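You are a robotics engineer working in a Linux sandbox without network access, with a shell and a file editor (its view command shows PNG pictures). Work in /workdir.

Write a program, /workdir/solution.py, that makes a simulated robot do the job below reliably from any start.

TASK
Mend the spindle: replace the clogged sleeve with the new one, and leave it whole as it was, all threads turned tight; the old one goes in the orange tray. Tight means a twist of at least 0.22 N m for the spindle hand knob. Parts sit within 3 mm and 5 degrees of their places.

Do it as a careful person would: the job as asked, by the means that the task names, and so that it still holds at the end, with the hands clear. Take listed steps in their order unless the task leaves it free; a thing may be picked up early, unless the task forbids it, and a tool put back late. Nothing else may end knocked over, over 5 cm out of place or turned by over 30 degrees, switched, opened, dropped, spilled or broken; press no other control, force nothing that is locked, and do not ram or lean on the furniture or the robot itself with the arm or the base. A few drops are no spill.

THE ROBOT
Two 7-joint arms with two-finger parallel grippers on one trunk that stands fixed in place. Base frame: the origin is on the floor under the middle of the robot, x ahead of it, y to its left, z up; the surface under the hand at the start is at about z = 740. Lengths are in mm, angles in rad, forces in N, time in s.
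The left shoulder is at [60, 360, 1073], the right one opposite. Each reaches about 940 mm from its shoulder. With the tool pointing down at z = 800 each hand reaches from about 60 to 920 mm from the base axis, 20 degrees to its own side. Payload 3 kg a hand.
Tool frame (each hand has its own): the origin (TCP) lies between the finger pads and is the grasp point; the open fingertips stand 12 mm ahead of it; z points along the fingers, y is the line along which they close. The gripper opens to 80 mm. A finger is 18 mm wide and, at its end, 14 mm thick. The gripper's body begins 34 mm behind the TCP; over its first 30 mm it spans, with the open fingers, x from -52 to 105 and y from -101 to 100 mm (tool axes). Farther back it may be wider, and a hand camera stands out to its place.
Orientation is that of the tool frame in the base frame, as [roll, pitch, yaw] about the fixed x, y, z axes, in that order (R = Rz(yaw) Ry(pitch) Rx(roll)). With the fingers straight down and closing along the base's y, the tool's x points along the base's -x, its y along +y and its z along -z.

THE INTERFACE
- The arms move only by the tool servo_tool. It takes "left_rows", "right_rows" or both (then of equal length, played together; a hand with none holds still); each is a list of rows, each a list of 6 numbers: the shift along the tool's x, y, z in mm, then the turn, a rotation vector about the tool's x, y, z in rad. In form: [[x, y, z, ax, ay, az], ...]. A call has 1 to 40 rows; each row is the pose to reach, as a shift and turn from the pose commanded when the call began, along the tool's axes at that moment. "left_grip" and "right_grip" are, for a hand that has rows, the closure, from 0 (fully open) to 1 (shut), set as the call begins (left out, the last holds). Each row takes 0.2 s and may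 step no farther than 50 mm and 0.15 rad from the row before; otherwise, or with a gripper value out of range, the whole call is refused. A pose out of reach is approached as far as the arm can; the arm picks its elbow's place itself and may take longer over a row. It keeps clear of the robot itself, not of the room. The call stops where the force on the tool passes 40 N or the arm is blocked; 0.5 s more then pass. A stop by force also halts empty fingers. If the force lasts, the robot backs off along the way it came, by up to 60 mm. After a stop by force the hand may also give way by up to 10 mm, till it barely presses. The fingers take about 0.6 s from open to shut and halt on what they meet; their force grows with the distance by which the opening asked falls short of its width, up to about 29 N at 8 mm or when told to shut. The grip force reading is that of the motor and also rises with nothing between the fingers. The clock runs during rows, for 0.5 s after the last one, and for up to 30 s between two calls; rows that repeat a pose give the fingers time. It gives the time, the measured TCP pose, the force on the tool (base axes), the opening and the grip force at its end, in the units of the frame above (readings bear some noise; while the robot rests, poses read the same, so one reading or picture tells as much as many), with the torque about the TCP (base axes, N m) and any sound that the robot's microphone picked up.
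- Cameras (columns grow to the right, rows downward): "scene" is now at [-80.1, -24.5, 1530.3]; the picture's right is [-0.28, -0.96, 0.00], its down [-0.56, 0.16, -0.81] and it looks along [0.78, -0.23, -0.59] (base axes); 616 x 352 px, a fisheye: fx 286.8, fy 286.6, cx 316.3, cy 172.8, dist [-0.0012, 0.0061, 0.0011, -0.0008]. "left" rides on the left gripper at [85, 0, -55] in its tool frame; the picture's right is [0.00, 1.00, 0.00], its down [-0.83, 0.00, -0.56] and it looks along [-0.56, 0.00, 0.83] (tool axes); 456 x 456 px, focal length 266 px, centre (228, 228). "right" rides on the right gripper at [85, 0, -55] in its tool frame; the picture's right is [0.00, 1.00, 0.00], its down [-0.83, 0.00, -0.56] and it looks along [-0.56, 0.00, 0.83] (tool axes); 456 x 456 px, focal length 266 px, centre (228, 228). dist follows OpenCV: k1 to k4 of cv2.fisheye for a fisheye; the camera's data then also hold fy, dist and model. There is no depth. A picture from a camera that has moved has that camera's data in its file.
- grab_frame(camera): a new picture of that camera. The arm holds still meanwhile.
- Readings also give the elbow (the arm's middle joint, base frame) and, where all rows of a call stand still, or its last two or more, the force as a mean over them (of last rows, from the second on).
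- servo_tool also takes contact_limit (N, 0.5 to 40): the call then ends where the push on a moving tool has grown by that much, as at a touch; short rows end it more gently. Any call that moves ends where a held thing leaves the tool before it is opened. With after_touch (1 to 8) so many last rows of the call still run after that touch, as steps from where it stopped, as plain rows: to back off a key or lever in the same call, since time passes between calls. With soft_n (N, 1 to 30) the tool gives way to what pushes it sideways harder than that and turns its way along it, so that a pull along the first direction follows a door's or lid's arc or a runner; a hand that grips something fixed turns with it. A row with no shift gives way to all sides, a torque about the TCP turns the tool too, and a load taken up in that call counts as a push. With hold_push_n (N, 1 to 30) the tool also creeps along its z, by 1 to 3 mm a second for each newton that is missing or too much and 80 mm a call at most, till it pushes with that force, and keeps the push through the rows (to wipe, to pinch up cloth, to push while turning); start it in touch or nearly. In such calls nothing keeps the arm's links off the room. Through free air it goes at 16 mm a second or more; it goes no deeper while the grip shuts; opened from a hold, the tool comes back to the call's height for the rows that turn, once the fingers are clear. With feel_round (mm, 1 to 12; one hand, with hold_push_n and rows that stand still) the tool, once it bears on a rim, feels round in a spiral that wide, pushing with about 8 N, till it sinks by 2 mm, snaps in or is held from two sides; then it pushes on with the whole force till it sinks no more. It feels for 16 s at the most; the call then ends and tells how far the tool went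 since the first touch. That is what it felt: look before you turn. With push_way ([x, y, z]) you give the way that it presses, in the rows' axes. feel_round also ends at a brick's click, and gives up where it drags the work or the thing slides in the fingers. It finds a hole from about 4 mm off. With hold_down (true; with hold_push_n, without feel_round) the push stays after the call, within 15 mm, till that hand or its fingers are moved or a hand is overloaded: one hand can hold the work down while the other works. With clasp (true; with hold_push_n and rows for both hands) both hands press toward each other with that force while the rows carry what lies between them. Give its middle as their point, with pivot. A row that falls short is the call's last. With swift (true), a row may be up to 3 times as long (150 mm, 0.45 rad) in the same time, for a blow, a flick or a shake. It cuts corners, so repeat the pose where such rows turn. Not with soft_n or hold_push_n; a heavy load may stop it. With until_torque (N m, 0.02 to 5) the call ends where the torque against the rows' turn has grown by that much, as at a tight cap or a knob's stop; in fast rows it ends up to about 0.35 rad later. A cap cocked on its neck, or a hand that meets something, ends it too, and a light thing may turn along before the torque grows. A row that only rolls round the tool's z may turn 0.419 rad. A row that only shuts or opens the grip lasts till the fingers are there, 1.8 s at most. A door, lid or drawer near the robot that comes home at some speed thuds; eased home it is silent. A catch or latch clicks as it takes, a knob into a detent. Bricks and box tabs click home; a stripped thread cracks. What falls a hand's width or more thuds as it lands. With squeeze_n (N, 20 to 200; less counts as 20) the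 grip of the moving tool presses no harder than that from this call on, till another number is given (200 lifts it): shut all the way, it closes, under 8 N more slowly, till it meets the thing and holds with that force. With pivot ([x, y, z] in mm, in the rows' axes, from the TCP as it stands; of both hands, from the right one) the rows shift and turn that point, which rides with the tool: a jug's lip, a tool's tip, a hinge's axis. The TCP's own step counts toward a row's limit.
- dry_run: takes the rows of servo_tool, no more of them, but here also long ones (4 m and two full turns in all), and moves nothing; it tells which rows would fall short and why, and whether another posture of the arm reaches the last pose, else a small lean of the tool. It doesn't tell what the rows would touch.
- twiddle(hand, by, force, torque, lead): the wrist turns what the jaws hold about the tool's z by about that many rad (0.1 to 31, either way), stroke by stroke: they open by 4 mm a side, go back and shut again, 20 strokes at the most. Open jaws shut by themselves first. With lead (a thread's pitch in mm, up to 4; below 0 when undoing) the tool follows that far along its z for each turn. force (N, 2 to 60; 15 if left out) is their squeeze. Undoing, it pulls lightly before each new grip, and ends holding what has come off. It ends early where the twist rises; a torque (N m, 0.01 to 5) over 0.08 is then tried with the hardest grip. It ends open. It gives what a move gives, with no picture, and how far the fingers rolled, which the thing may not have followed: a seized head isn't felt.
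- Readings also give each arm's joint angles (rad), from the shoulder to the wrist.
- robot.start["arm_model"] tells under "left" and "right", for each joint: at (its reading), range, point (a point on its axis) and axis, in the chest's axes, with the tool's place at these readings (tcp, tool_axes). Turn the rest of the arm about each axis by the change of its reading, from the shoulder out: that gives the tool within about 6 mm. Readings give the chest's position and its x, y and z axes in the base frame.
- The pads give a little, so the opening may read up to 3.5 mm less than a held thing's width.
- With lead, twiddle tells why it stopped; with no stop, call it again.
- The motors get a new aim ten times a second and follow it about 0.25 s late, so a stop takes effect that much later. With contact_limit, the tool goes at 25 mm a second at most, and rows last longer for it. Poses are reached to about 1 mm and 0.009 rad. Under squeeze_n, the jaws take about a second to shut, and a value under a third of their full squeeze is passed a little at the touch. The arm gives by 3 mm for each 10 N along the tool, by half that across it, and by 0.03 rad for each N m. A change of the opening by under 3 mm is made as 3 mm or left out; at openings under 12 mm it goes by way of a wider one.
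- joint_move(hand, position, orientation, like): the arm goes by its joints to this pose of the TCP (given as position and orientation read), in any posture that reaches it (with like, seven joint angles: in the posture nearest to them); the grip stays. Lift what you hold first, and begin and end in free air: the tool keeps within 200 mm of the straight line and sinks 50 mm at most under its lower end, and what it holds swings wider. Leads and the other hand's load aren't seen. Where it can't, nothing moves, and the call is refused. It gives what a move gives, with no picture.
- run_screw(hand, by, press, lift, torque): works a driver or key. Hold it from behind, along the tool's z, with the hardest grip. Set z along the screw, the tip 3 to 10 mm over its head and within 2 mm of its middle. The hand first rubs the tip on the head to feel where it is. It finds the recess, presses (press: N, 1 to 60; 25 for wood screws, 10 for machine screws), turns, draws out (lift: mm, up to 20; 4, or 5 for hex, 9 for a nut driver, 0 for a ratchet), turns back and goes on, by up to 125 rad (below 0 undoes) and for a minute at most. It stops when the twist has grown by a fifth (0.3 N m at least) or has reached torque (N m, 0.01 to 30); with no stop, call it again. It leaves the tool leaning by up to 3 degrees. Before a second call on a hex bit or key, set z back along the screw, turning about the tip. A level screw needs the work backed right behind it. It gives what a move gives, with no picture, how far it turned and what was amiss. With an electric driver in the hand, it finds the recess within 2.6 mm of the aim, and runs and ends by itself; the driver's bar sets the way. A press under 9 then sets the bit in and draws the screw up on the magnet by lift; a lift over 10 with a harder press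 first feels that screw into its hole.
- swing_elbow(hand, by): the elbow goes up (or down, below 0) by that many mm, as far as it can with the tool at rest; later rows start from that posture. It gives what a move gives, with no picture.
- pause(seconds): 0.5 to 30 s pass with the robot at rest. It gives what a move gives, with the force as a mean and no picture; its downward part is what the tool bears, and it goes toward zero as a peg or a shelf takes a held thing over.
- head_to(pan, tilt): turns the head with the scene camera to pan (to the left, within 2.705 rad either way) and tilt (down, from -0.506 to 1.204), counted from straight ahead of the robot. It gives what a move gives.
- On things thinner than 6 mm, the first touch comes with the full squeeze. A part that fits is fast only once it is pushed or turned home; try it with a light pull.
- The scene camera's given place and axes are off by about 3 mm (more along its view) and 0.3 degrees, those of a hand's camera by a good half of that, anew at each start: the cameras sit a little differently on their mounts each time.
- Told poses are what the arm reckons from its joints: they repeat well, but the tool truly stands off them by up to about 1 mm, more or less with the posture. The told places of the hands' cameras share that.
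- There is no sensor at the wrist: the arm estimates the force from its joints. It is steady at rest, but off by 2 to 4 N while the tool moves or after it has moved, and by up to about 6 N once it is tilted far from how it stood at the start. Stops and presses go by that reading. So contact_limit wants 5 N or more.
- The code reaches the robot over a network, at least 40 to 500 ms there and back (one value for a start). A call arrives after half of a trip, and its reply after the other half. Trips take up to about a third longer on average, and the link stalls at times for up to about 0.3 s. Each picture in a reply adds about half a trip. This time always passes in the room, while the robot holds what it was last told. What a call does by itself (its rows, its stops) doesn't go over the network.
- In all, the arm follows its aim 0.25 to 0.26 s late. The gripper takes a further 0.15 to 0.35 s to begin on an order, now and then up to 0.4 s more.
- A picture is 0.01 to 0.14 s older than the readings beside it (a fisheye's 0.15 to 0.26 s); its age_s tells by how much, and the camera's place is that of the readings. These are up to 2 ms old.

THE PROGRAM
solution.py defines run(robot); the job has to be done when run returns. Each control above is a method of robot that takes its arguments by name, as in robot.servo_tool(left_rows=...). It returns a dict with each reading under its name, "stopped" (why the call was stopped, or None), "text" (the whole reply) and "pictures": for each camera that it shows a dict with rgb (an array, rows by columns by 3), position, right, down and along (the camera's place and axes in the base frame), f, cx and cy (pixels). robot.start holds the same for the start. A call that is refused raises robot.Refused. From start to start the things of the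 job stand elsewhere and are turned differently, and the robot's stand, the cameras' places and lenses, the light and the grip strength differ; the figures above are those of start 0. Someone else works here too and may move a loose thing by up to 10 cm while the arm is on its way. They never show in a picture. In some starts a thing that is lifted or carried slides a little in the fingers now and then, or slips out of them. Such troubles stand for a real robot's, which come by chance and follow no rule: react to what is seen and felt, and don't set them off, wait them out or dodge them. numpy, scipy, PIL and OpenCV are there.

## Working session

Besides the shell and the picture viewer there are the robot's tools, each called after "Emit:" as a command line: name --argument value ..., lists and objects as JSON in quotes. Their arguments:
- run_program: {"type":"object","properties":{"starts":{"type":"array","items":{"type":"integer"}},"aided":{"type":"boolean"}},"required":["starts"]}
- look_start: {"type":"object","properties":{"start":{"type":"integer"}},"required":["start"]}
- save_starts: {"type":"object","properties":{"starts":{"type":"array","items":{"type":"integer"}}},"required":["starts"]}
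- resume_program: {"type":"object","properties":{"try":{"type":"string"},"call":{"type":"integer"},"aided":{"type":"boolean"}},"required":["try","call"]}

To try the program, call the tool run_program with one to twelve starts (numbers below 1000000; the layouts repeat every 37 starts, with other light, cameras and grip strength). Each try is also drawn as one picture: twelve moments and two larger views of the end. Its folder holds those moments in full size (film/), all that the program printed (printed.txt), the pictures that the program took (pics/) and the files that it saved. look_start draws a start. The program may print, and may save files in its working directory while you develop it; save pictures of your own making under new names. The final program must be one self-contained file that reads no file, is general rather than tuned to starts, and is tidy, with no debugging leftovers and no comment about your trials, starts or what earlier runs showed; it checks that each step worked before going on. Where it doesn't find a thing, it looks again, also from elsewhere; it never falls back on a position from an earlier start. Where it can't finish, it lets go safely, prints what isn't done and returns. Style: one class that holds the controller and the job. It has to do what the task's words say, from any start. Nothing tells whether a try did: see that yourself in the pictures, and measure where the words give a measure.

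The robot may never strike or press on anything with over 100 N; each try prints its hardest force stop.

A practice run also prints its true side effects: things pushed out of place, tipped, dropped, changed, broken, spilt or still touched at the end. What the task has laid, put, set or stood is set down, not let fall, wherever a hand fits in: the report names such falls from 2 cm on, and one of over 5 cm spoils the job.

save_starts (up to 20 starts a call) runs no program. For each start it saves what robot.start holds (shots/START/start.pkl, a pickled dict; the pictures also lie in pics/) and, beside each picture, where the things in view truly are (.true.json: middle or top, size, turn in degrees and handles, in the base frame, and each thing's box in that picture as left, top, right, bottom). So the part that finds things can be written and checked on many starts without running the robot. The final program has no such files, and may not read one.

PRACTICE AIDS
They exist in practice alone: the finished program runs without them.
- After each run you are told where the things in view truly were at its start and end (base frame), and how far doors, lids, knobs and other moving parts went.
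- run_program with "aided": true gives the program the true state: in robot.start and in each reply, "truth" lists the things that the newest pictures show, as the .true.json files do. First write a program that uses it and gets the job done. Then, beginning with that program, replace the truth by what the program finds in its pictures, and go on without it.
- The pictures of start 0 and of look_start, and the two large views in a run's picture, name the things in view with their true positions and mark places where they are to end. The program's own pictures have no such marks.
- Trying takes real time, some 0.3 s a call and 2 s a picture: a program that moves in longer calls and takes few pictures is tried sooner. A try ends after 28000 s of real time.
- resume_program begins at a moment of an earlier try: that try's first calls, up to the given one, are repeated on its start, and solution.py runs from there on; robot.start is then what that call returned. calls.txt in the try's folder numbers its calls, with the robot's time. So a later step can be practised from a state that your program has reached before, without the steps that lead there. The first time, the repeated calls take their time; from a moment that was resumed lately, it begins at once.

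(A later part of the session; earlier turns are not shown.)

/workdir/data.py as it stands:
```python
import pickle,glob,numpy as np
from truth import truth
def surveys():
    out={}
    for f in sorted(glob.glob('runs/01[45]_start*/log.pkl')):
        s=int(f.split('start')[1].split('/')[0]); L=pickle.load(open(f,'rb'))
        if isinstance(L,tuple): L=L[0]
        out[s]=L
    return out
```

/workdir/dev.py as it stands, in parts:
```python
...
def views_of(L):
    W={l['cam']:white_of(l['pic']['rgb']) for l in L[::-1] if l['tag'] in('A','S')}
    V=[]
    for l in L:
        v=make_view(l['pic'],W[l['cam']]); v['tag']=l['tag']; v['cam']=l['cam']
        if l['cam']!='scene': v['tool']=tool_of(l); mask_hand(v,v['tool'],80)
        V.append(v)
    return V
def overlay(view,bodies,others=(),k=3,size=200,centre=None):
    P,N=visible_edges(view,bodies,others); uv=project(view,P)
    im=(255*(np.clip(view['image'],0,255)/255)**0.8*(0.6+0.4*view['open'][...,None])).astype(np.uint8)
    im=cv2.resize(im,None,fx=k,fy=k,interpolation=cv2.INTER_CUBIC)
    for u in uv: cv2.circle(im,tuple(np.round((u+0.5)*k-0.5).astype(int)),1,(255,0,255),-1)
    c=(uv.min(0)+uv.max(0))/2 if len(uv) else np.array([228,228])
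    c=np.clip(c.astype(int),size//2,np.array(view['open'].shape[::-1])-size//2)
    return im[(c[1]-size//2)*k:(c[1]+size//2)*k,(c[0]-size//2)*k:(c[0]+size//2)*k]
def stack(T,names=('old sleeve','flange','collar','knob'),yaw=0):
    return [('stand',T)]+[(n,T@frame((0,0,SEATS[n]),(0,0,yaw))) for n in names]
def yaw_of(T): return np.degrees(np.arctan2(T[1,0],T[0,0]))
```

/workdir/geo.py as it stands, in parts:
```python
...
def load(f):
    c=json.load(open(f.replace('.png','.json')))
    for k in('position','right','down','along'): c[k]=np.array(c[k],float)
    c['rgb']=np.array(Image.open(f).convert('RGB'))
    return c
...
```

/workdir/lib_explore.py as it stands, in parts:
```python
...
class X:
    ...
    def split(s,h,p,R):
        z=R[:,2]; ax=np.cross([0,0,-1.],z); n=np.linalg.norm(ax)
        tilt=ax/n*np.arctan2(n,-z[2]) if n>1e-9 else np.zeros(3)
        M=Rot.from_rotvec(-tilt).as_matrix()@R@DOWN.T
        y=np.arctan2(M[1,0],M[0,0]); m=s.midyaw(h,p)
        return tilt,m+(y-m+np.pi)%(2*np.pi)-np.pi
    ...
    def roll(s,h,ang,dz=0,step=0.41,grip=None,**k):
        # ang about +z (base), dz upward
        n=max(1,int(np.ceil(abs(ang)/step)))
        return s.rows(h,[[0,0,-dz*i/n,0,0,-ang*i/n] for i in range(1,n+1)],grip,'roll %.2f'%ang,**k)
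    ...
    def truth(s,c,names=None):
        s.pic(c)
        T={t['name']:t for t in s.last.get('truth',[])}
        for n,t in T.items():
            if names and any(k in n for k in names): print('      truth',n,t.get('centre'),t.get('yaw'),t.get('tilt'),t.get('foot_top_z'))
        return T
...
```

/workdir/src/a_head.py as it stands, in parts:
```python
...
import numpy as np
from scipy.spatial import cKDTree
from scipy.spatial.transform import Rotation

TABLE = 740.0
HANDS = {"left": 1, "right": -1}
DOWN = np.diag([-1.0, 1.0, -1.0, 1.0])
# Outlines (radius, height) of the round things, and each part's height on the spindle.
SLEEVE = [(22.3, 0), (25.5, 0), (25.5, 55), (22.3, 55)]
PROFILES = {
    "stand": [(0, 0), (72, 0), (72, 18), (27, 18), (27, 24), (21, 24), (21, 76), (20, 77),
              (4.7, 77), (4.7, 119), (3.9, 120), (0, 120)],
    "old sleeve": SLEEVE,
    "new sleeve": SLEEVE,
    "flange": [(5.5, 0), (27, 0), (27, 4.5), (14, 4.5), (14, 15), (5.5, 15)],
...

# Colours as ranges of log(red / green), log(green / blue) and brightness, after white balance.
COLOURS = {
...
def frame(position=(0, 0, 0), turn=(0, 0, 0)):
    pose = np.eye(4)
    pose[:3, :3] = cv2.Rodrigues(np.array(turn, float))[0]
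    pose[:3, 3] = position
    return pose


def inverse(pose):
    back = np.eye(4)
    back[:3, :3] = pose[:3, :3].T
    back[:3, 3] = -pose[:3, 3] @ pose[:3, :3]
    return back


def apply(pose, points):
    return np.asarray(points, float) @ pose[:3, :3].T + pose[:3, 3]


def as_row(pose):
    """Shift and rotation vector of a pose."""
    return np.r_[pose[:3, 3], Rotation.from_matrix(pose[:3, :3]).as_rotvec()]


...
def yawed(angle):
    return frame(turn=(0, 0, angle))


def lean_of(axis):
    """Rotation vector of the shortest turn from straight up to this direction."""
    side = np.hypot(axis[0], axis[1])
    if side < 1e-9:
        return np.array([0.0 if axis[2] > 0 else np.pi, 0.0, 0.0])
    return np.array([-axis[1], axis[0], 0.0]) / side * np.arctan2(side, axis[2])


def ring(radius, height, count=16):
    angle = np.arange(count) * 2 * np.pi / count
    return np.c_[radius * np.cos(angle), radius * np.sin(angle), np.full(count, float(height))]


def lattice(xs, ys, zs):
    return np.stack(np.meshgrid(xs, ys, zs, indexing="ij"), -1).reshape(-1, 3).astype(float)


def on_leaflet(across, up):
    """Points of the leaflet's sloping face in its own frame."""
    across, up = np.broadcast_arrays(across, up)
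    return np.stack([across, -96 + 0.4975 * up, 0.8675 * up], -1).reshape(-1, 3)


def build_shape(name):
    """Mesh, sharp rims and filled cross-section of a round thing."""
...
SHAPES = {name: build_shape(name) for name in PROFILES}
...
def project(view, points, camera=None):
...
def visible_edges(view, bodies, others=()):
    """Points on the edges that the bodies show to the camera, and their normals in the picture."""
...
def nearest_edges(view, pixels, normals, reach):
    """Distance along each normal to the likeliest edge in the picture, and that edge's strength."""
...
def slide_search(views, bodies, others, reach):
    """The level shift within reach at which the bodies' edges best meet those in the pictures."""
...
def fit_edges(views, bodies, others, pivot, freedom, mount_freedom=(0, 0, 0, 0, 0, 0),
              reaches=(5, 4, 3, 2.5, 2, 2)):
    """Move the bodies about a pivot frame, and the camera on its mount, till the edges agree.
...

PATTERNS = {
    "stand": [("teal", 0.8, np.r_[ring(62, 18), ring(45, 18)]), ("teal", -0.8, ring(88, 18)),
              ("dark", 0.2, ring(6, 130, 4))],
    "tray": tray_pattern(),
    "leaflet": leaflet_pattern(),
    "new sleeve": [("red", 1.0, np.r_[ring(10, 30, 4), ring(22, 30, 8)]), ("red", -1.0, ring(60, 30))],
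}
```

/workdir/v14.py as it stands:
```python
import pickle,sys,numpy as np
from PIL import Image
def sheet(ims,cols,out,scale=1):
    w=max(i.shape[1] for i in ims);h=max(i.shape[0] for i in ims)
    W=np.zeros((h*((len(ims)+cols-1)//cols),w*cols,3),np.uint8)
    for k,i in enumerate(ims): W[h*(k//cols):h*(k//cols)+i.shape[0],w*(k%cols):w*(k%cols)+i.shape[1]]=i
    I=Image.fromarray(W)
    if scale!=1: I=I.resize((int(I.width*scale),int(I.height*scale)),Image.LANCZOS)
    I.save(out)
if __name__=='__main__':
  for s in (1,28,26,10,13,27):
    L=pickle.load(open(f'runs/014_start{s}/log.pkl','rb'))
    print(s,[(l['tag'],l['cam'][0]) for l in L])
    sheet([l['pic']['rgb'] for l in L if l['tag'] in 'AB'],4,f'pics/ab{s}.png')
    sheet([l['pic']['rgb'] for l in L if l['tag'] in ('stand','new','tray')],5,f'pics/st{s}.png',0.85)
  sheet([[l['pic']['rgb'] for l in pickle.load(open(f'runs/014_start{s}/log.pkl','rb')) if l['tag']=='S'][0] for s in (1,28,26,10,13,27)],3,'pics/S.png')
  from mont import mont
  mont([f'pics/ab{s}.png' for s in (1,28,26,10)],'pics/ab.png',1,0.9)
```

```bash
cd /workdir && cat > t5.py <<'E'
from dev import *
from v14 import sheet
ims=[]
for s,L in surveys().items():
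    T={**truth(s%37),**L[4]['truth']}
    V=[v for v in views_of(L) if v['tag']=='stand']; t0=time.time()
    c=np.array(T['sanding spindle stand']['centre'][:2]); ky=T['spindle hand knob']['yaw']
    S=frame((c[0]+6,c[1]-5,740))
    sc,M=slide_search(V[:4],stack(S,('old sleeve','flange','collar')),[],14); S=M@S
    best=max((slide_search(V[:4],stack(S,('knob',),a)[1:],[],1.2)[0],a) for a in np.arange(0,1.047,0.087)); a=best[1]
    S=S@yawed(a)
    q,M,C=fit_edges(V,stack(S),[],S,(3,3,0,0,0,.2),(2,2,2,.004,.004,.004)); S=M@S
    out='%3d slide %.2f q %.2f'%(s,sc,q)+str(S[:2,3]-c)+' yaw %.1f'%((yaw_of(S)-ky+30)%60-30)+' mount'+str(as_row(C)*[1,1,1,1e3,1e3,1e3])
    V=[{**v,'pose':v['pose']@C} for v in V]
    E=[]
    for v in V:
        q,M,_=fit_edges([v],stack(S),[],S,(3,3,0,0,0,.2)); E.append((M@S)[:2,3]-S[:2,3])
    print(out,'sd',np.std(E,0),'%.1fs'%(time.time()-t0))
    if s in(1,37,45): ims+=[overlay(V[k],stack(S),size=330,k=2) for k in (0,3,-1)]
sheet(ims,3,'pics/o.png')
E
python t5.py
```

```text
  1 slide 0.48 q 0.70[ 0.31 -0.18] yaw -0.1 mount[ 0.46 -0.74 -2.32 -4.67 -1.13 -0.77] sd [0.09 0.05] 1.8s
 10 slide 0.41 q 0.57[0.41 0.37] yaw 0.4 mount[ 2.66 -0.53 -3.18 -2.95  1.53  0.12] sd [0.23 0.31] 1.7s
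 13 slide 0.39 q 0.64[0.14 0.03] yaw 0.6 mount[ 1.88 -1.63 -2.01 -3.28  0.56 -0.68] sd [0.31 0.25] 1.7s
 26 slide 0.43 q 0.67[ 0.56 -0.81] yaw 0.3 mount[-1.11  0.17 -3.89 -3.17 -0.73  0.1 ] sd [0.11 0.16] 1.7s
 27 slide 0.46 q 0.67[0.82 1.03] yaw 0.2 mount[-0.94 -2.36 -0.35 -5.09 -0.75 -0.22] sd [0.11 0.14] 1.7s
 28 slide 0.44 q 0.68[0.47 0.23] yaw -0.5 mount[-0.2   0.72 -3.78 -0.57 -1.98 -1.62] sd [0.11 0.1 ] 1.7s
 37 slide 0.32 q 0.46[ 0.26 -2.82] yaw -0.4 mount[-0.65  0.27 -5.74  2.05 -1.67 -0.96] sd [1.24 1.45] 1.4s
 40 slide 0.38 q 0.67[-0.8   0.42] yaw -0.4 mount[ 0.18 -0.79 -5.91 -4.56  2.04  1.23] sd [0.09 0.1 ] 1.4s
 42 slide 0.43 q 0.62[-0.36  1.31] yaw 0.1 mount[-0.37 -0.48 -4.66 -2.82 -0.38 -0.08] sd [0.14 0.25] 1.4s
 43 slide 0.35 q 0.72[-0.11  0.06] yaw -0.3 mount[-2.57  1.01 -5.25 -3.09 -1.94 -0.43] sd [0.06 0.08] 1.4s
 44 slide 0.37 q 0.73[-0.57 -1.27] yaw -0.5 mount[-2.02 -1.44 -3.92 -2.94 -0.14  0.71] sd [0.12 0.16] 1.4s
 45 slide 0.36 q 0.70[0.44 0.27] yaw 0.1 mount[-0.39 -0.69 -6.77 -4.64 -2.67 -1.71] sd [0.07 0.11] 1.4s
 48 slide 0.33 q 0.70[0.12 0.18] yaw -0.2 mount[ 3.34 -1.61 -0.31 -5.37  1.77 -0.24] sd [0.13 0.11] 1.4s
 52 slide 0.37 q 0.71[ 0.11 -0.19] yaw -0.3 mount[-1.82  0.08 -5.69 -5.55 -1.96 -0.54] sd [0.14 0.11] 1.4s
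 60 slide 0.36 q 0.71[0.98 0.36] yaw 0.4 mount[-1.03  0.3  -5.98  0.43 -1.03 -0.18] sd [0.09 0.1 ] 1.4s
 62 slide 0.45 q 0.72[ 0.88 -0.57] yaw -0.5 mount[-0.31  1.55 -4.21 -5.03 -2.38 -1.44] sd [0.07 0.18] 1.4s
 70 slide 0.43 q 0.66[ 0.42 -0.16] yaw -0.6 mount[ 0.8   0.55 -1.46 -3.79  2.22  1.03] sd [0.13 0.15] 1.4s
 73 slide 0.39 q 0.65[-0.04 -0.03] yaw -0.2 mount[ 0.59 -1.1  -2.61  0.92 -0.76 -0.69] sd [0.16 0.23] 1.4s
```

View /workdir/pics/o.png

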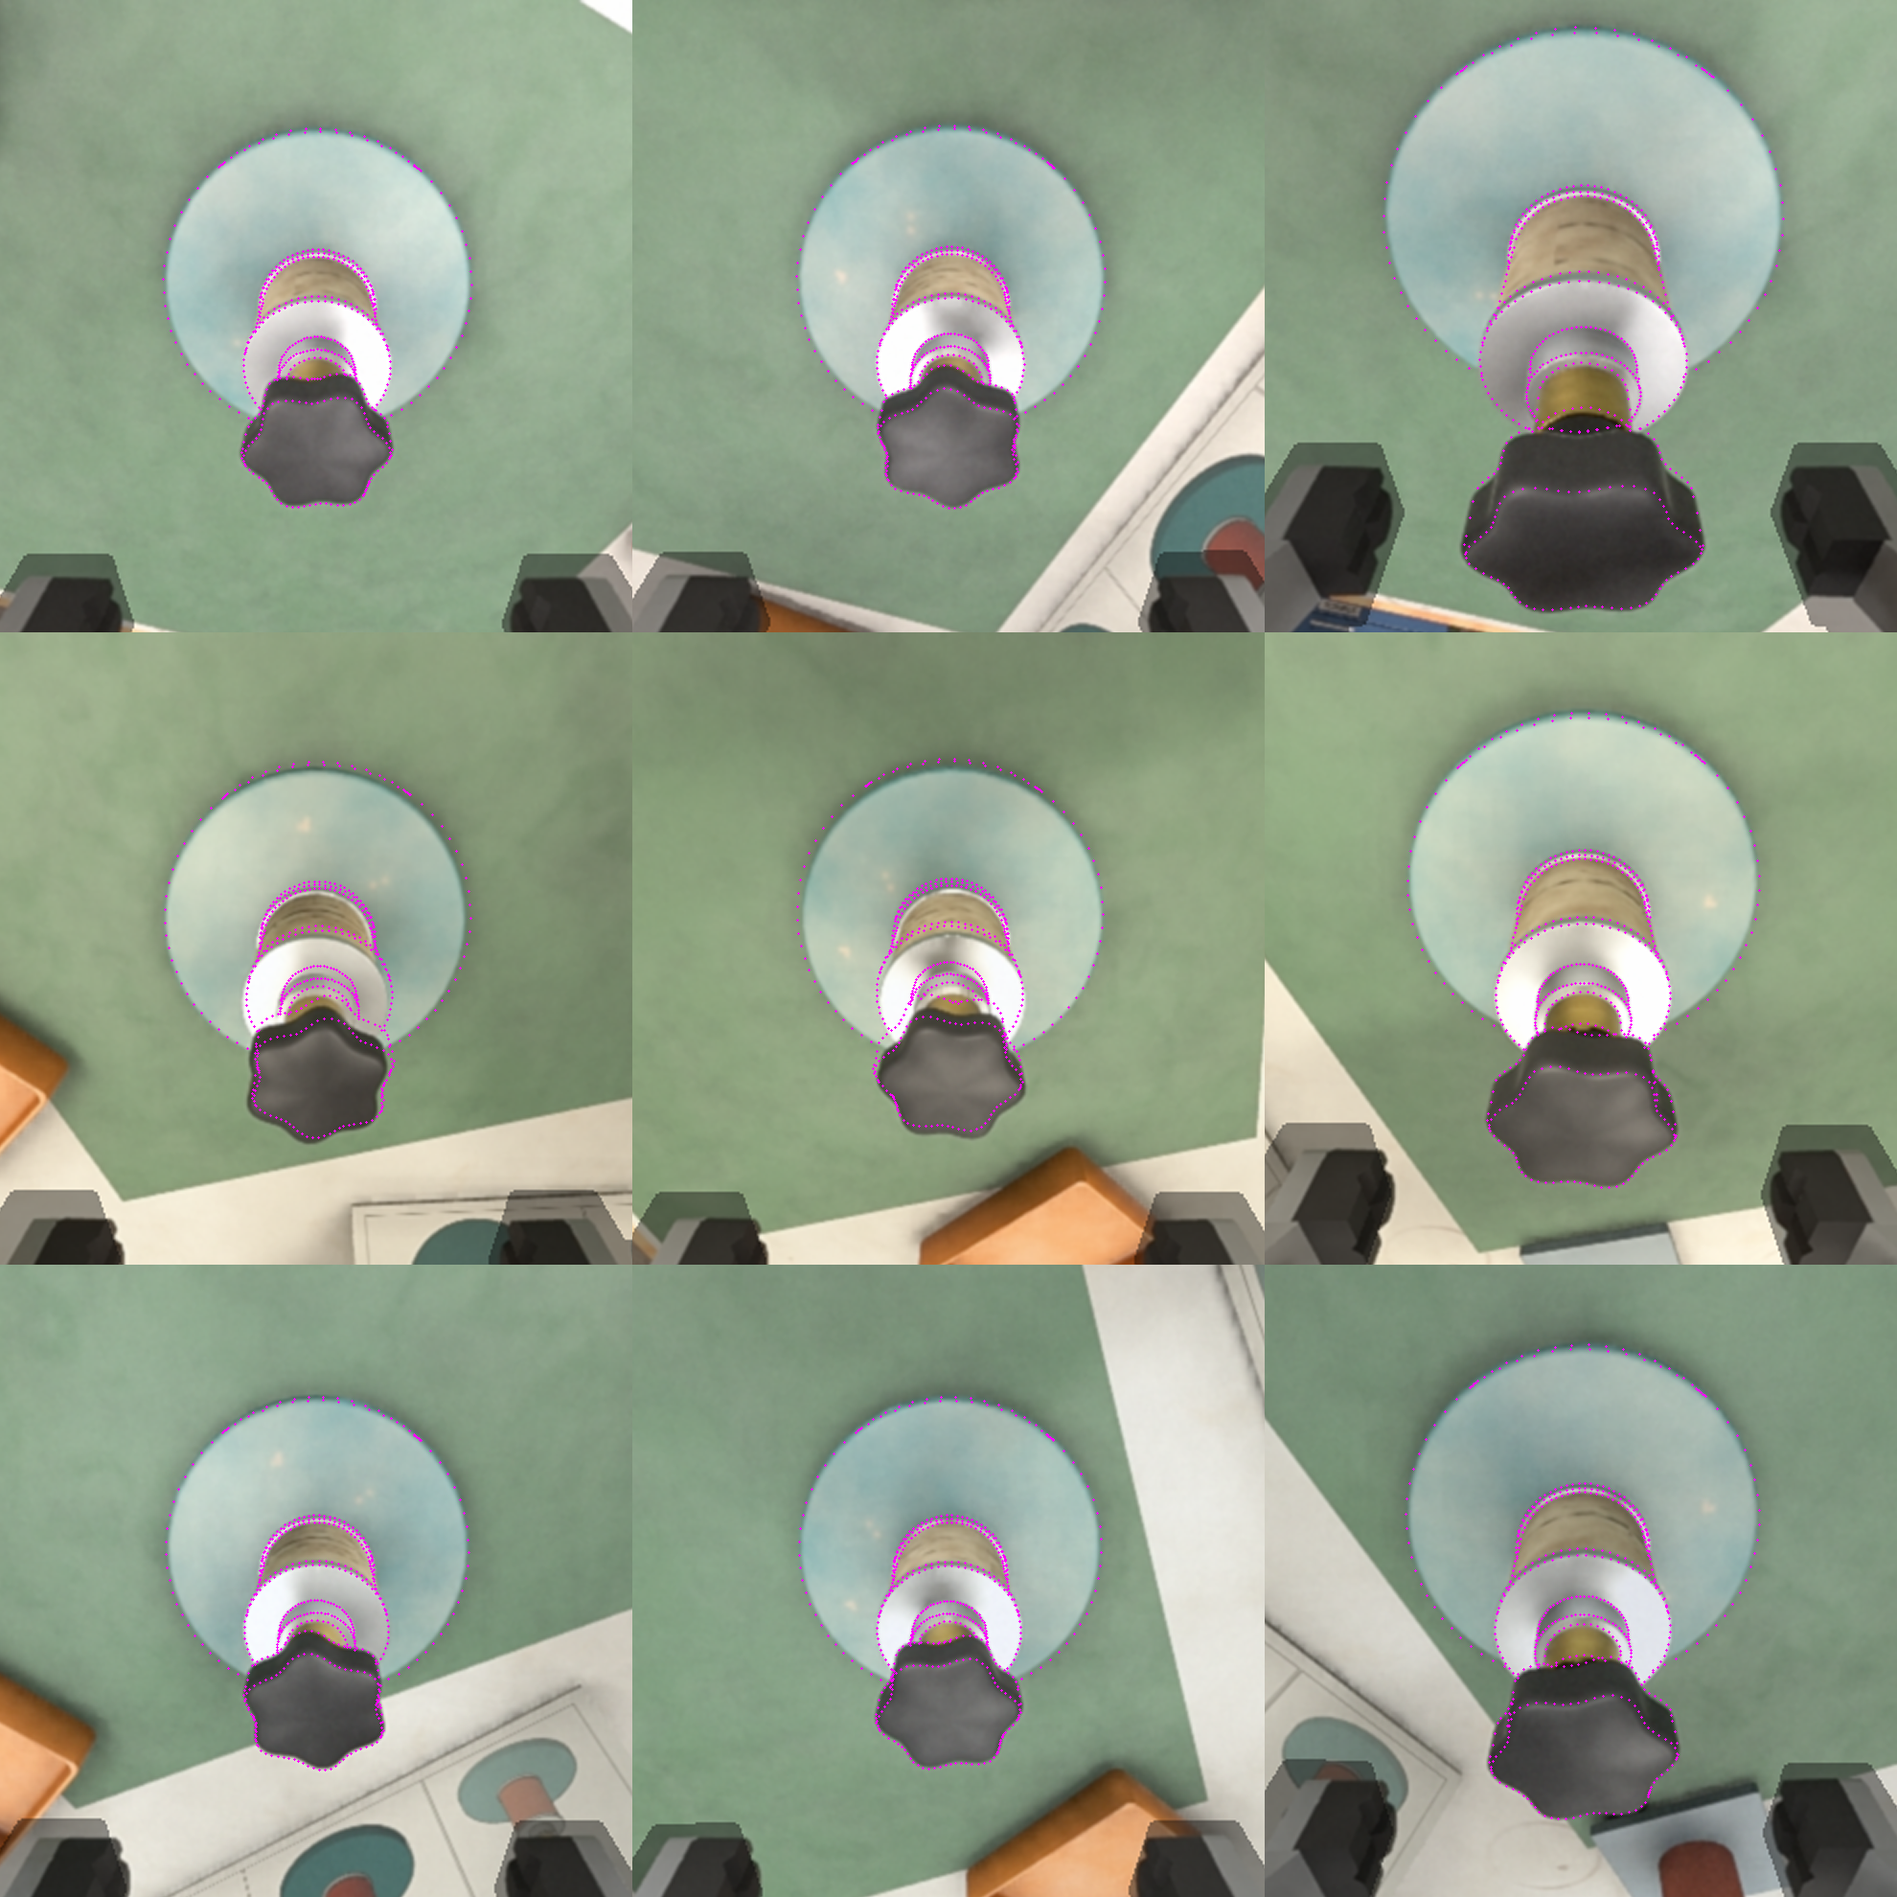

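```bash
cd /workdir && cat >> dev.py <<'E'
import a_head
def calibrate(V,S):
    A=[];b=[]
    for v in V[:4]:
        sc,M=slide_search([v],stack(S,('old sleeve','flange','collar')),[],18)
        A.append(np.c_[np.eye(2),-v['pose'][:2,:2]]); b.append(M[:2,3])
    x=np.linalg.lstsq(np.concatenate(A),np.concatenate(b),rcond=None)[0]
    S=frame((*x[:2],0))@S; C0=frame((*x[2:],0))
    V=[{**v,'pose':v['pose']@C0} for v in V]
    a=max((slide_search(V[:4],stack(S,('knob',),a)[1:],[],1.2)[0],a) for a in np.arange(0,1.047,0.087))[1]
    S=S@yawed(a)
    q,M,C=fit_edges(V,stack(S),[],S,(3,3,0,0,0,.2),(2,2,2,.004,.004,.004))
    return q,M@S,C0@C
def profile_rows(view,bodies,keys,others=()):
    # residuals and derivatives w.r.t. profile corners
    out=[]
    for k,(n,T) in enumerate(bodies):
        P,N=visible_edges(view,[(n,T)],[b for j,b in enumerate(bodies) if j!=k]+list(others))
        if not len(P): continue
        uv=project(view,P); g,st=nearest_edges(view,uv,N,2)
        q=apply(inverse(T),P); r=np.hypot(q[:,0],q[:,1]); e=np.c_[q[:,:2]/r[:,None],0*r]@T[:3,:3].T
        wave=np.cos(6*np.arctan2(q[:,1],q[:,0]))*(r>15)*(n=='knob'); r=r/(1-a_head.LOBES*wave)
        dr=np.sum((project(view,P+.01*e)-uv)*N,1)/.01; dz=np.sum((project(view,P+.01*T[:3,2])-uv)*N,1)/.01
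        c=np.array(PROFILES[n],float); d=np.roll(c,-1,0)-c; rz=np.c_[r,q[:,2]]
        t=np.clip(np.sum((rz[:,None]-c)*d,-1)/np.sum(d*d,1),0,1); j=np.linalg.norm(c+t[...,None]*d-rz[:,None],axis=-1).argmin(1); t=t[np.arange(len(j)),j]
        J=np.zeros((len(P),len(keys)+1)); i=np.arange(len(P)); nn=n.split()[-1]
        for jj,w in((j,1-t),((j+1)%len(c),t)):
            for ax,dd in((0,dr),(1,dz)):
                np.add.at(J,(i,[keys[nn,ax,c[m,ax]] for m in jj]),w*dd)
        J[:,-1]=-dr*r*wave*0.01
        out.append((P,N,uv,g,st,J))
    return [np.concatenate(x) for x in zip(*out)] if out else None
def profile_keys():
    keys={}
    for n,p in PROFILES.items():
        for c in p:
            for ax in(0,1): keys.setdefault((n.split()[-1],ax,float(c[ax])),len(keys))
    return keys
def pose_jac(view,P,N,uv,S):
    J=[]
    for k in range(12):
        d=np.zeros(12); d[k]=1e-3 if k%6<3 else 1e-5
        J.append(np.sum((project(view,apply(S@frame(d[:3],d[3:6])@inverse(S),P),view['pose']@frame(d[6:9],d[9:]))-uv)*N,1)/d[k])
    return np.array(J).T
E
cat > t6.py <<'E'
from dev import *
D={s:(L,[v for v in views_of(L) if v['tag']=='stand']) for s,L in surveys().items()}
for it in range(3):
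  keys=profile_keys(); n=len(keys)+1; H=np.eye(n)/0.7**2; g=np.zeros(n); MM=[];Q=[]
  for s,(L,V) in D.items():
    c=np.array(truth(s%37)['sanding spindle stand']['centre'][:2])
    q,S,C=calibrate(V,frame((c[0]+6,c[1]-5,740))); m=as_row(C); MM.append(m*[1,1,1,1e3,1e3,1e3]); Q.append(q)
    Js=[];gs=[];ws=[]
    for v in V:
        v={**v,'pose':v['pose']@C}
        P,N,uv,gap,st,J=profile_rows(v,stack(S),keys)
        Js.append(np.c_[J,pose_jac(v,P,N,uv,S)]); gs.append(gap); ws.append(0.1*st/(1+(gap/.8)**2))
    J,gap,w=map(np.concatenate,(Js,gs,ws))
    pr=1/np.array([5,5,.01,1e-4,1e-4,.3,1.,1.,1.5,.002,.002,.002])**2
    A=J.T*w@J; b=J.T*w@gap; A[n:,n:]+=np.diag(pr); b[n:]-=pr*np.r_[np.zeros(6),m]
    K=A[:n,n:]@np.linalg.inv(A[n:,n:]); H+=A[:n,:n]-K@A[n:,:n]; g+=b[:n]-K@b[n:]
  x=np.linalg.solve(H,g); sd=np.sqrt(np.diag(np.linalg.inv(H)))
  print('mount mean',np.mean(MM,0),'sd',np.std(MM,0),'q',np.min(Q),np.mean(Q))
  for nme in PROFILES:
    PROFILES[nme]=[tuple(round(c[ax]+x[keys[nme.split()[-1],ax,float(c[ax])]],2).item() for ax in(0,1)) for c in PROFILES[nme]]
  a_head.LOBES+=x[-1]*0.01
  for nme in PROFILES: SHAPES[nme]=build_shape(nme)
print(PROFILES,a_head.LOBES)
E
python t6.py
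```

```text
mount mean [-0.11 -0.57 -3.89 -3.59 -0.47 -0.4 ] sd [1.58 1.15 2.06 1.87 1.32 1.01] q 0.5700667006923255 0.6788739084133497
mount mean [-0.13 -0.49 -1.94 -1.63 -0.34 -0.35] sd [1.56 1.11 1.97 1.68 1.35 1.09] q 0.6441959581509196 0.7590218760867262
mount mean [-0.14 -0.34 -0.91  0.   -0.32 -0.34] sd [1.55 1.1  1.97 1.78 1.43 1.16] q 0.6634754396620653 0.7839483033859287
{'stand': [(-0.0, 2.63), (70.75, 2.63), (70.75, 14.81), (26.52, 14.81), (26.52, 22.59), (21.0, 22.59), (21.0, 76.0), (20.0, 77.0), (4.7, 77.0), (4.7, 119.0), (3.9, 120.0), (-0.0, 120.0)], 'old sleeve': [(22.3, 0.25), (25.27, 0.25), (25.27, 55.0), (22.3, 55.0)], 'new sleeve': [(22.3, 0.25), (25.27, 0.25), (25.27, 55.0), (22.3, 55.0)], 'flange': [(5.5, -0.39), (26.69, -0.39), (26.69, 3.98), (13.86, 3.98), (13.86, 15.3), (5.5, 15.3)], 'collar': [(5.5, 0.5), (10.82, 0.5), (10.82, 14.83), (5.5, 14.83)], 'knob': [(0.0, 0.66), (11.39, 0.66), (11.39, 13.14), (19.21, 13.14), (19.85, 14.19), (19.85, 23.59), (19.21, 24.72), (17.93, 25.65), (0.0, 25.65)]} 0.08623711033273121
```

```bash
cd /workdir && sed -i 's/for it in range(3)/for it in range(7)/' t6.py && python t6.py | tail -4 && cat > t7.py <<'E'
import glob,json,numpy as np
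for r in ('007','008','009','010'):
    print(r,[f.split('/')[-1][:5] for f in sorted(glob.glob(f'runs/{r}_start2/pics/*right.png'))])
E
python t7.py; ls runs/010_start2 runs/010_start2/pics | head -20; head -5 runs/010_start2/calls.txt
```

```text
mount mean [-0.14 -0.34 -0.51  0.78 -0.29 -0.32] sd [1.55 1.08 1.96 1.79 1.46 1.2 ] q 0.6648607209566874 0.7885060087569439
mount mean [-0.14 -0.38 -0.47  0.78 -0.29 -0.31] sd [1.55 1.08 1.97 1.78 1.46 1.2 ] q 0.6671570296226672 0.7922332864191013
mount mean [-0.14 -0.39 -0.45  0.78 -0.29 -0.32] sd [1.55 1.08 1.97 1.79 1.47 1.19] q 0.6667924778929054 0.79299089251754
{'stand': [(-0.0, 6.41), (70.78, 6.41), (70.78, 14.35), (26.51, 14.35), (26.51, 22.29), (21.0, 22.29), (21.0, 76.0), (20.0, 77.0), (4.7, 77.0), (4.7, 119.0), (3.9, 120.0), (-0.0, 120.0)], 'old sleeve': [(22.3, 0.2), (25.3, 0.2), (25.3, 55.0), (22.3, 55.0)], 'new sleeve': [(22.3, 0.2), (25.3, 0.2), (25.3, 55.0), (22.3, 55.0)], 'flange': [(5.5, -0.66), (26.7, -0.66), (26.7, 3.8), (13.88, 3.8), (13.88, 15.31), (5.5, 15.31)], 'collar': [(5.5, 0.3), (10.82, 0.3), (10.82, 14.75), (5.5, 14.75)], 'knob': [(-0.0, 1.46), (11.97, 1.46), (11.97, 13.14), (19.35, 13.14), (19.88, 14.08), (19.88, 23.28), (19.35, 24.39), (18.16, 25.31), (-0.0, 25.31)]} 0.08609981611883542
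007 ['000_r', '003_r', '006_r', '021_r', '029_r', '037_r', '045_r', '053_r', '061_r', '069_r', '071_r', '080_r', '082_r', '092_r', '094_r', '096_r', '099_r']
008 ['100_r', '104_r', '108_r', '110_r', '114_r', '117_r', '121_r', '124_r', '126_r', '130_r', '133_r', '136_r', '139_r', '144_r', '146_r', '148_r', '153_r', '155_r', '158_r', '161_r', '166_r', '168_r']
009 ['170_r', '176_r', '181_r', '187_r', '192_r', '198_r', '205_r', '207_r', '209_r', '211_r', '213_r', '215_r']
010 ['217_r', '219_r', '224_r', '226_r', '229_r', '232_r', '235_r', '238_r', '243_r', '250_r', '255_r', '260_r', '267_r', '270_r', '273_r', '275_r', '279_r', '284_r', '287_r', '290_r', '293_r', '296_r', '298_r', '302_r', '304_r', '308_r', '315_r', '321_r']
runs/010_start2:
calls.txt
film
film.png
pics
printed.txt
solution.py

runs/010_start2/pics:
217_right.json
217_right.png
219_right.json
219_right.png
224_right.json
224_right.png
226_right.json
226_right.png
229_right.json
229_right.png
232_right.json
1 2.1 s servo_tool
2 5.0 s servo_tool
3 5.3 s grab_frame
4 7.9 s servo_tool
5 8.2 s grab_frame
```

```bash
cd /workdir/src && python - <<'E'
s=open('a_head.py').read()
a=s.index('SLEEVE = ['); b=s.index('# Colours as')
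s=s[:a]+'''SLEEVE = [(22.3, 0), (25.3, 0), (25.3, 55), (22.3, 55)]
PROFILES = {
    "stand": [(0, 0), (70.8, 0), (70.8, 14.4), (26.5, 14.4), (26.5, 22.5), (21, 22.5), (21, 76),
              (20, 77), (4.7, 77), (4.7, 119), (3.9, 120), (0, 120)],
    "old sleeve": SLEEVE,
    "new sleeve": SLEEVE,
    "flange": [(5.5, 0), (26.7, 0), (26.7, 4), (13.9, 4), (13.9, 15.2), (5.5, 15.2)],
    "collar": [(5.5, 0), (10.8, 0), (10.8, 14.8), (5.5, 14.8)],
    "knob": [(0, 0), (11.5, 0), (11.5, 13.1), (19.3, 13.1), (19.9, 14.1), (19.9, 23.3), (19.3, 24.4),
             (18.1, 25.3), (0, 25.3)],
}
SEATS = {"old sleeve": 24.0, "new sleeve": 24.0, "flange": 79.0, "collar": 94.0, "knob": 109.0}
DRUM_TOP, SHAFT_TOP, PITCH, LOBES = 77.0, 120.0, 1.5, 0.086

# How each part is held: the TCP's height over its foot, the tool's lean, and the jaws' opening.
# The sleeve is held with the hand leaning so that the palm passes beside the shaft.
GRIPS = {"old sleeve": (56.5, 0.52, 49.5), "new sleeve": (55.0, 0.52, 49.5), "flange": (17.8, 0.0, 27.4),
         "collar": (14.0, 0.0, 21.0), "knob": (22.5, 0.0, 36.8)}
ROLL_RANGE = 2.65
SIXTH = np.pi / 3

'''+s[b:]
s=s.replace('from scipy.spatial import cKDTree\n','from scipy.spatial.distance import cdist\n')
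s=s.replace('''("dark", 0.2, ring(6, 130, 4))],''','''("dark", 0.1, ring(6, 130, 4))],''')
s=s.replace('''    "new sleeve": [("red", 1.0, np.r_[ring(10, 30, 4), ring(22, 30, 8)]), ("red", -1.0, ring(60, 30))],
}
''','''    "new sleeve": blob_pattern("red", 24, 30),
    "old sleeve": blob_pattern("tan", 24, 30),
    "flange": blob_pattern("metal", 20, 10),
    "collar": blob_pattern("brass", 7, 10),
    "knob": blob_pattern("dark", 13, 20),
}
''')
s=s.replace('''PATTERNS = {''','''def blob_pattern(colour, radius, height):
    return [(colour, 1.0, np.r_[ring(radius / 2, height, 4), ring(radius, height, 8)]),
            (colour, -1.0, ring(1.5 * radius + 18, height))]


PATTERNS = {''')
s=s.replace('''    "tan":''','''    "metal": ((-0.07, 0.05), (-0.16, -0.01), (0.45, 2.0)),
    "tan":''')
s+='''

def resting_poses(name):
    """The ways in which a part can come to rest, with its middle over the origin."""
    radius, height = SHAPES[name]["radius"], SHAPES[name]["height"]

    def rest(level, tilt, bearing=0.0, spin=0.0):
        return frame((0, 0, level), (0, 0, bearing)) @ frame(turn=(0, tilt, 0)) @ frame(
            (0, 0, -height / 2), (0, 0, spin))

    spins = np.arange(4) * SIXTH / 4 if name == "knob" else [0.0]
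    poses = [rest(height / 2 + floor, 0, 0, spin) for floor in (0, 12) for spin in spins]
    if name in ("knob", "flange"):
        poses += [rest(height / 2 + floor, np.pi, 0, spin) for floor in (0, 12) for spin in spins]
    if name == "knob":
        poses += [rest(17, 1.0, bearing) for bearing in np.arange(12) * np.pi / 6]
    elif name != "flange":
        poses += [rest(radius, np.pi / 2, bearing) for bearing in np.arange(12) * np.pi / 12]
    if name != "knob":
        poses += [rest(height / 2 + 7, 0.31, bearing) for bearing in np.arange(8) * np.pi / 4]
    return poses


# ---------------------------------------------------------------- room for the arm

def build_clouds():
    """Points on the surface of each thing, in its own frame."""
    clouds = {name: shape["mesh"][::2, ::6].reshape(-1, 3) for name, shape in SHAPES.items()}
    clouds["stand"] = np.r_[ring(72, 16, 32), ring(50, 16), ring(27, 24), ring(22, 50, 8),
                            ring(22, DRUM_TOP, 12), ring(5, 100, 4), ring(5, SHAFT_TOP, 4)]
    clouds["tray"] = np.r_[lattice([-65, 65], np.linspace(-75, 75, 13), [35]),
                           lattice(np.linspace(-65, 65, 11), [-75, 75], [35])]
    clouds["leaflet"] = on_leaflet(np.linspace(-212, 212, 25)[:, None], np.linspace(0, 308, 18))
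    clouds["parked hand"] = lattice([-55, 25, 105], np.linspace(-100, 100, 5), [-200, -120, -40, 10])
    return clouds


CLOUDS = build_clouds()


def shoulder(hand):
    return np.array([60.0, 360.0 * HANDS[hand], 1073.0])


def parking_pose(hand):
    return frame((400, 540 * HANDS[hand], 1130)) @ DOWN


def middle_yaw(hand, position):
    """The tool's yaw at which the wrist is in the middle of its range."""
    way = position - shoulder(hand)
    return np.arctan2(way[1], way[0]) - HANDS[hand] * np.pi / 4


def split_pose(hand, tool):
    """Position, lean from upright and yaw of the tool, the yaw within the wrist's range."""
    lean = lean_of(-tool[:3, 2])
    level = frame(turn=-lean) @ tool @ DOWN
    middle = middle_yaw(hand, tool[:3, 3])
    yaw = middle + (np.arctan2(level[1, 0], level[0, 0]) - middle + np.pi) % (2 * np.pi) - np.pi
    return np.r_[tool[:3, 3], lean[:2], yaw]


def path_between(hand, start, goal, step):
    first, last = split_pose(hand, start), split_pose(hand, goal)
    change = last - first
    count = max(np.linalg.norm(change[:3]) / step, np.linalg.norm(change[3:] * [1.5, 1.5, 1]) / 0.135)
    return [frame(v[:3], (*v[3:5], 0)) @ yawed(v[5]) @ DOWN
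            for v in np.linspace(first, last, int(count) + 2)[1:]]


def arm_spheres(hand, tool):
    """Centres and radii of spheres round the forearm, elbow up, and the reach left over."""
    upper, lower = 326.6, 392.8
    root, axis = shoulder(hand), tool[:3, 2]
    head = tool[:3, 3] - 207 * axis
    inward = root - head - axis * ((root - head) @ axis)
    wrist = head + 88 * inward / np.linalg.norm(inward)
    span = np.linalg.norm(wrist - root)
    ahead = (wrist - root) / span
    up = np.array([0, 0, 1.0]) - ahead * ahead[2]
    up /= np.linalg.norm(up)
    foot = min((upper ** 2 - lower ** 2 + span ** 2) / (2 * span), upper)
    elbow = root + ahead * foot + up * np.sqrt(upper ** 2 - foot ** 2)
    back = (elbow - wrist) / np.linalg.norm(elbow - wrist)
    over = up - back * (up @ back)
    forearm = (384 * back + 82.5 * over / np.linalg.norm(over)) / lower
    aside = 70 * np.array([ahead[1], -ahead[0], 0.0])
    near = wrist + np.arange(0, 201, 40)[:, None] * forearm
    centres = np.r_[near + aside, near - aside, wrist + np.arange(0, 385, 48)[:, None] * forearm,
                    head + np.array([-50, 0, 50, 100])[:, None] * axis, [elbow]]
    return centres, np.r_[np.full(12, 50.0), np.full(13, 56.0), 65.0], upper + lower - span


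def hand_boxes(opening):
    """Lower and upper corners, in the tool frame, of the body, the camera and the two fingers."""
    jaw = opening / 2
    return np.array([[(-36, -101, -60), (36, 101, -34)], [(-52, -101, -110), (52, 101, -55)],
                     [(0, -45, -110), (107, 45, -38)],
                     [(-10, jaw, -12), (10, jaw + 15, 12)], [(-10, -jaw - 15, -12), (10, -jaw, 12)],
                     [(-13, jaw, -34), (13, jaw + 30, -12)], [(-13, -jaw - 30, -34), (13, -jaw, -12)]])


def clearance(hand, tool, cloud, opening, load=None):
    """The least gap between the cloud and the arm, hand or load, and the reach left over."""
    centres, radii, slack = arm_spheres(hand, tool)
    gap = np.min(cdist(centres, cloud).min(1) - radii)
    local = apply(inverse(tool), cloud)
    local = local[np.linalg.norm(local, axis=1) < 260]
    boxes = hand_boxes(opening)
    if len(local):
        beyond = np.maximum(boxes[:, :1] - local, local - boxes[:, 1:])
        gap = min(gap, np.min(np.linalg.norm(np.maximum(beyond, 0), axis=-1) + np.minimum(beyond.max(-1), 0)))
        if load:
            shape, inside = SHAPES[load[0]], apply(inverse(load[1]), local)
            beyond = np.c_[np.hypot(inside[:, 0], inside[:, 1]) - shape["radius"],
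                           np.abs(inside[:, 2] - shape["height"] / 2) - shape["height"] / 2]
            gap = min(gap, np.min(np.linalg.norm(np.maximum(beyond, 0), axis=1) + np.minimum(beyond.max(1), 0)))
    lows = tool[2, 3] + np.min(boxes * tool[2, :3], 1).sum(1) - TABLE
    if lows.min() < 1 or lows[:3].min() < 5:
        gap = min(gap, -10.0)
    return min(gap, np.min(centres[:, 2] - radii) - TABLE), slack


def merit(hand, tool, cloud, opening, load=None):
    """How well a pose suits the arm, up to about 60; below zero it will not do."""
    gap, slack = clearance(hand, tool, cloud, opening, load)
    parts = split_pose(hand, tool)
    twist, lean = abs(parts[5] - middle_yaw(hand, parts[:3])), np.hypot(*parts[3:5])
    if gap < 3 or slack < 1 or twist > ROLL_RANGE - 0.6 * lean:
        return min(gap, slack, 0) - 10
    return max(1.0, min(gap, 45) + 2.5 * np.sqrt(min(slack, 60)) - 1.5 * twist - 4 * lean)


def within_reach(hand, tool):
    """This pose, drawn level toward the shoulder as far as the reach demands."""
    inward = (shoulder(hand) - tool[:3, 3]) * [1, 1, 0]
    while arm_spheres(hand, tool)[2] < 2 and np.linalg.norm(inward) > 300:
        tool = frame(5 * inward / np.linalg.norm(inward)) @ tool
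        inward = (shoulder(hand) - tool[:3, 3]) * [1, 1, 0]
    return tool


def tool_on_part(height, lean, spin):
    """Pose of the tool in a part's frame; at spin 0 the jaws close along the part's x."""
    return frame((0, 0, height), (0, 0, spin + np.pi / 2)) @ frame(turn=(0, lean, 0)) @ DOWN
'''
open('a_head.py','w').write(s)
E
cd /workdir && python - <<'E'
from dev import *
# which sign of lean makes the camera look straight down?
for lean in (0.52,-0.52):
    T=tool_on_part(0,lean,0); print(lean,T[:3,:3]@[-0.56,0,0.83],apply(T,[85,0,-55]))
E
```

```text
0.52 [ 0.    0.07 -1.  ] [ -0.   -46.44  89.96]
-0.52 [ 0.    0.9  -0.44] [  -0.   -101.09    5.5 ]
```

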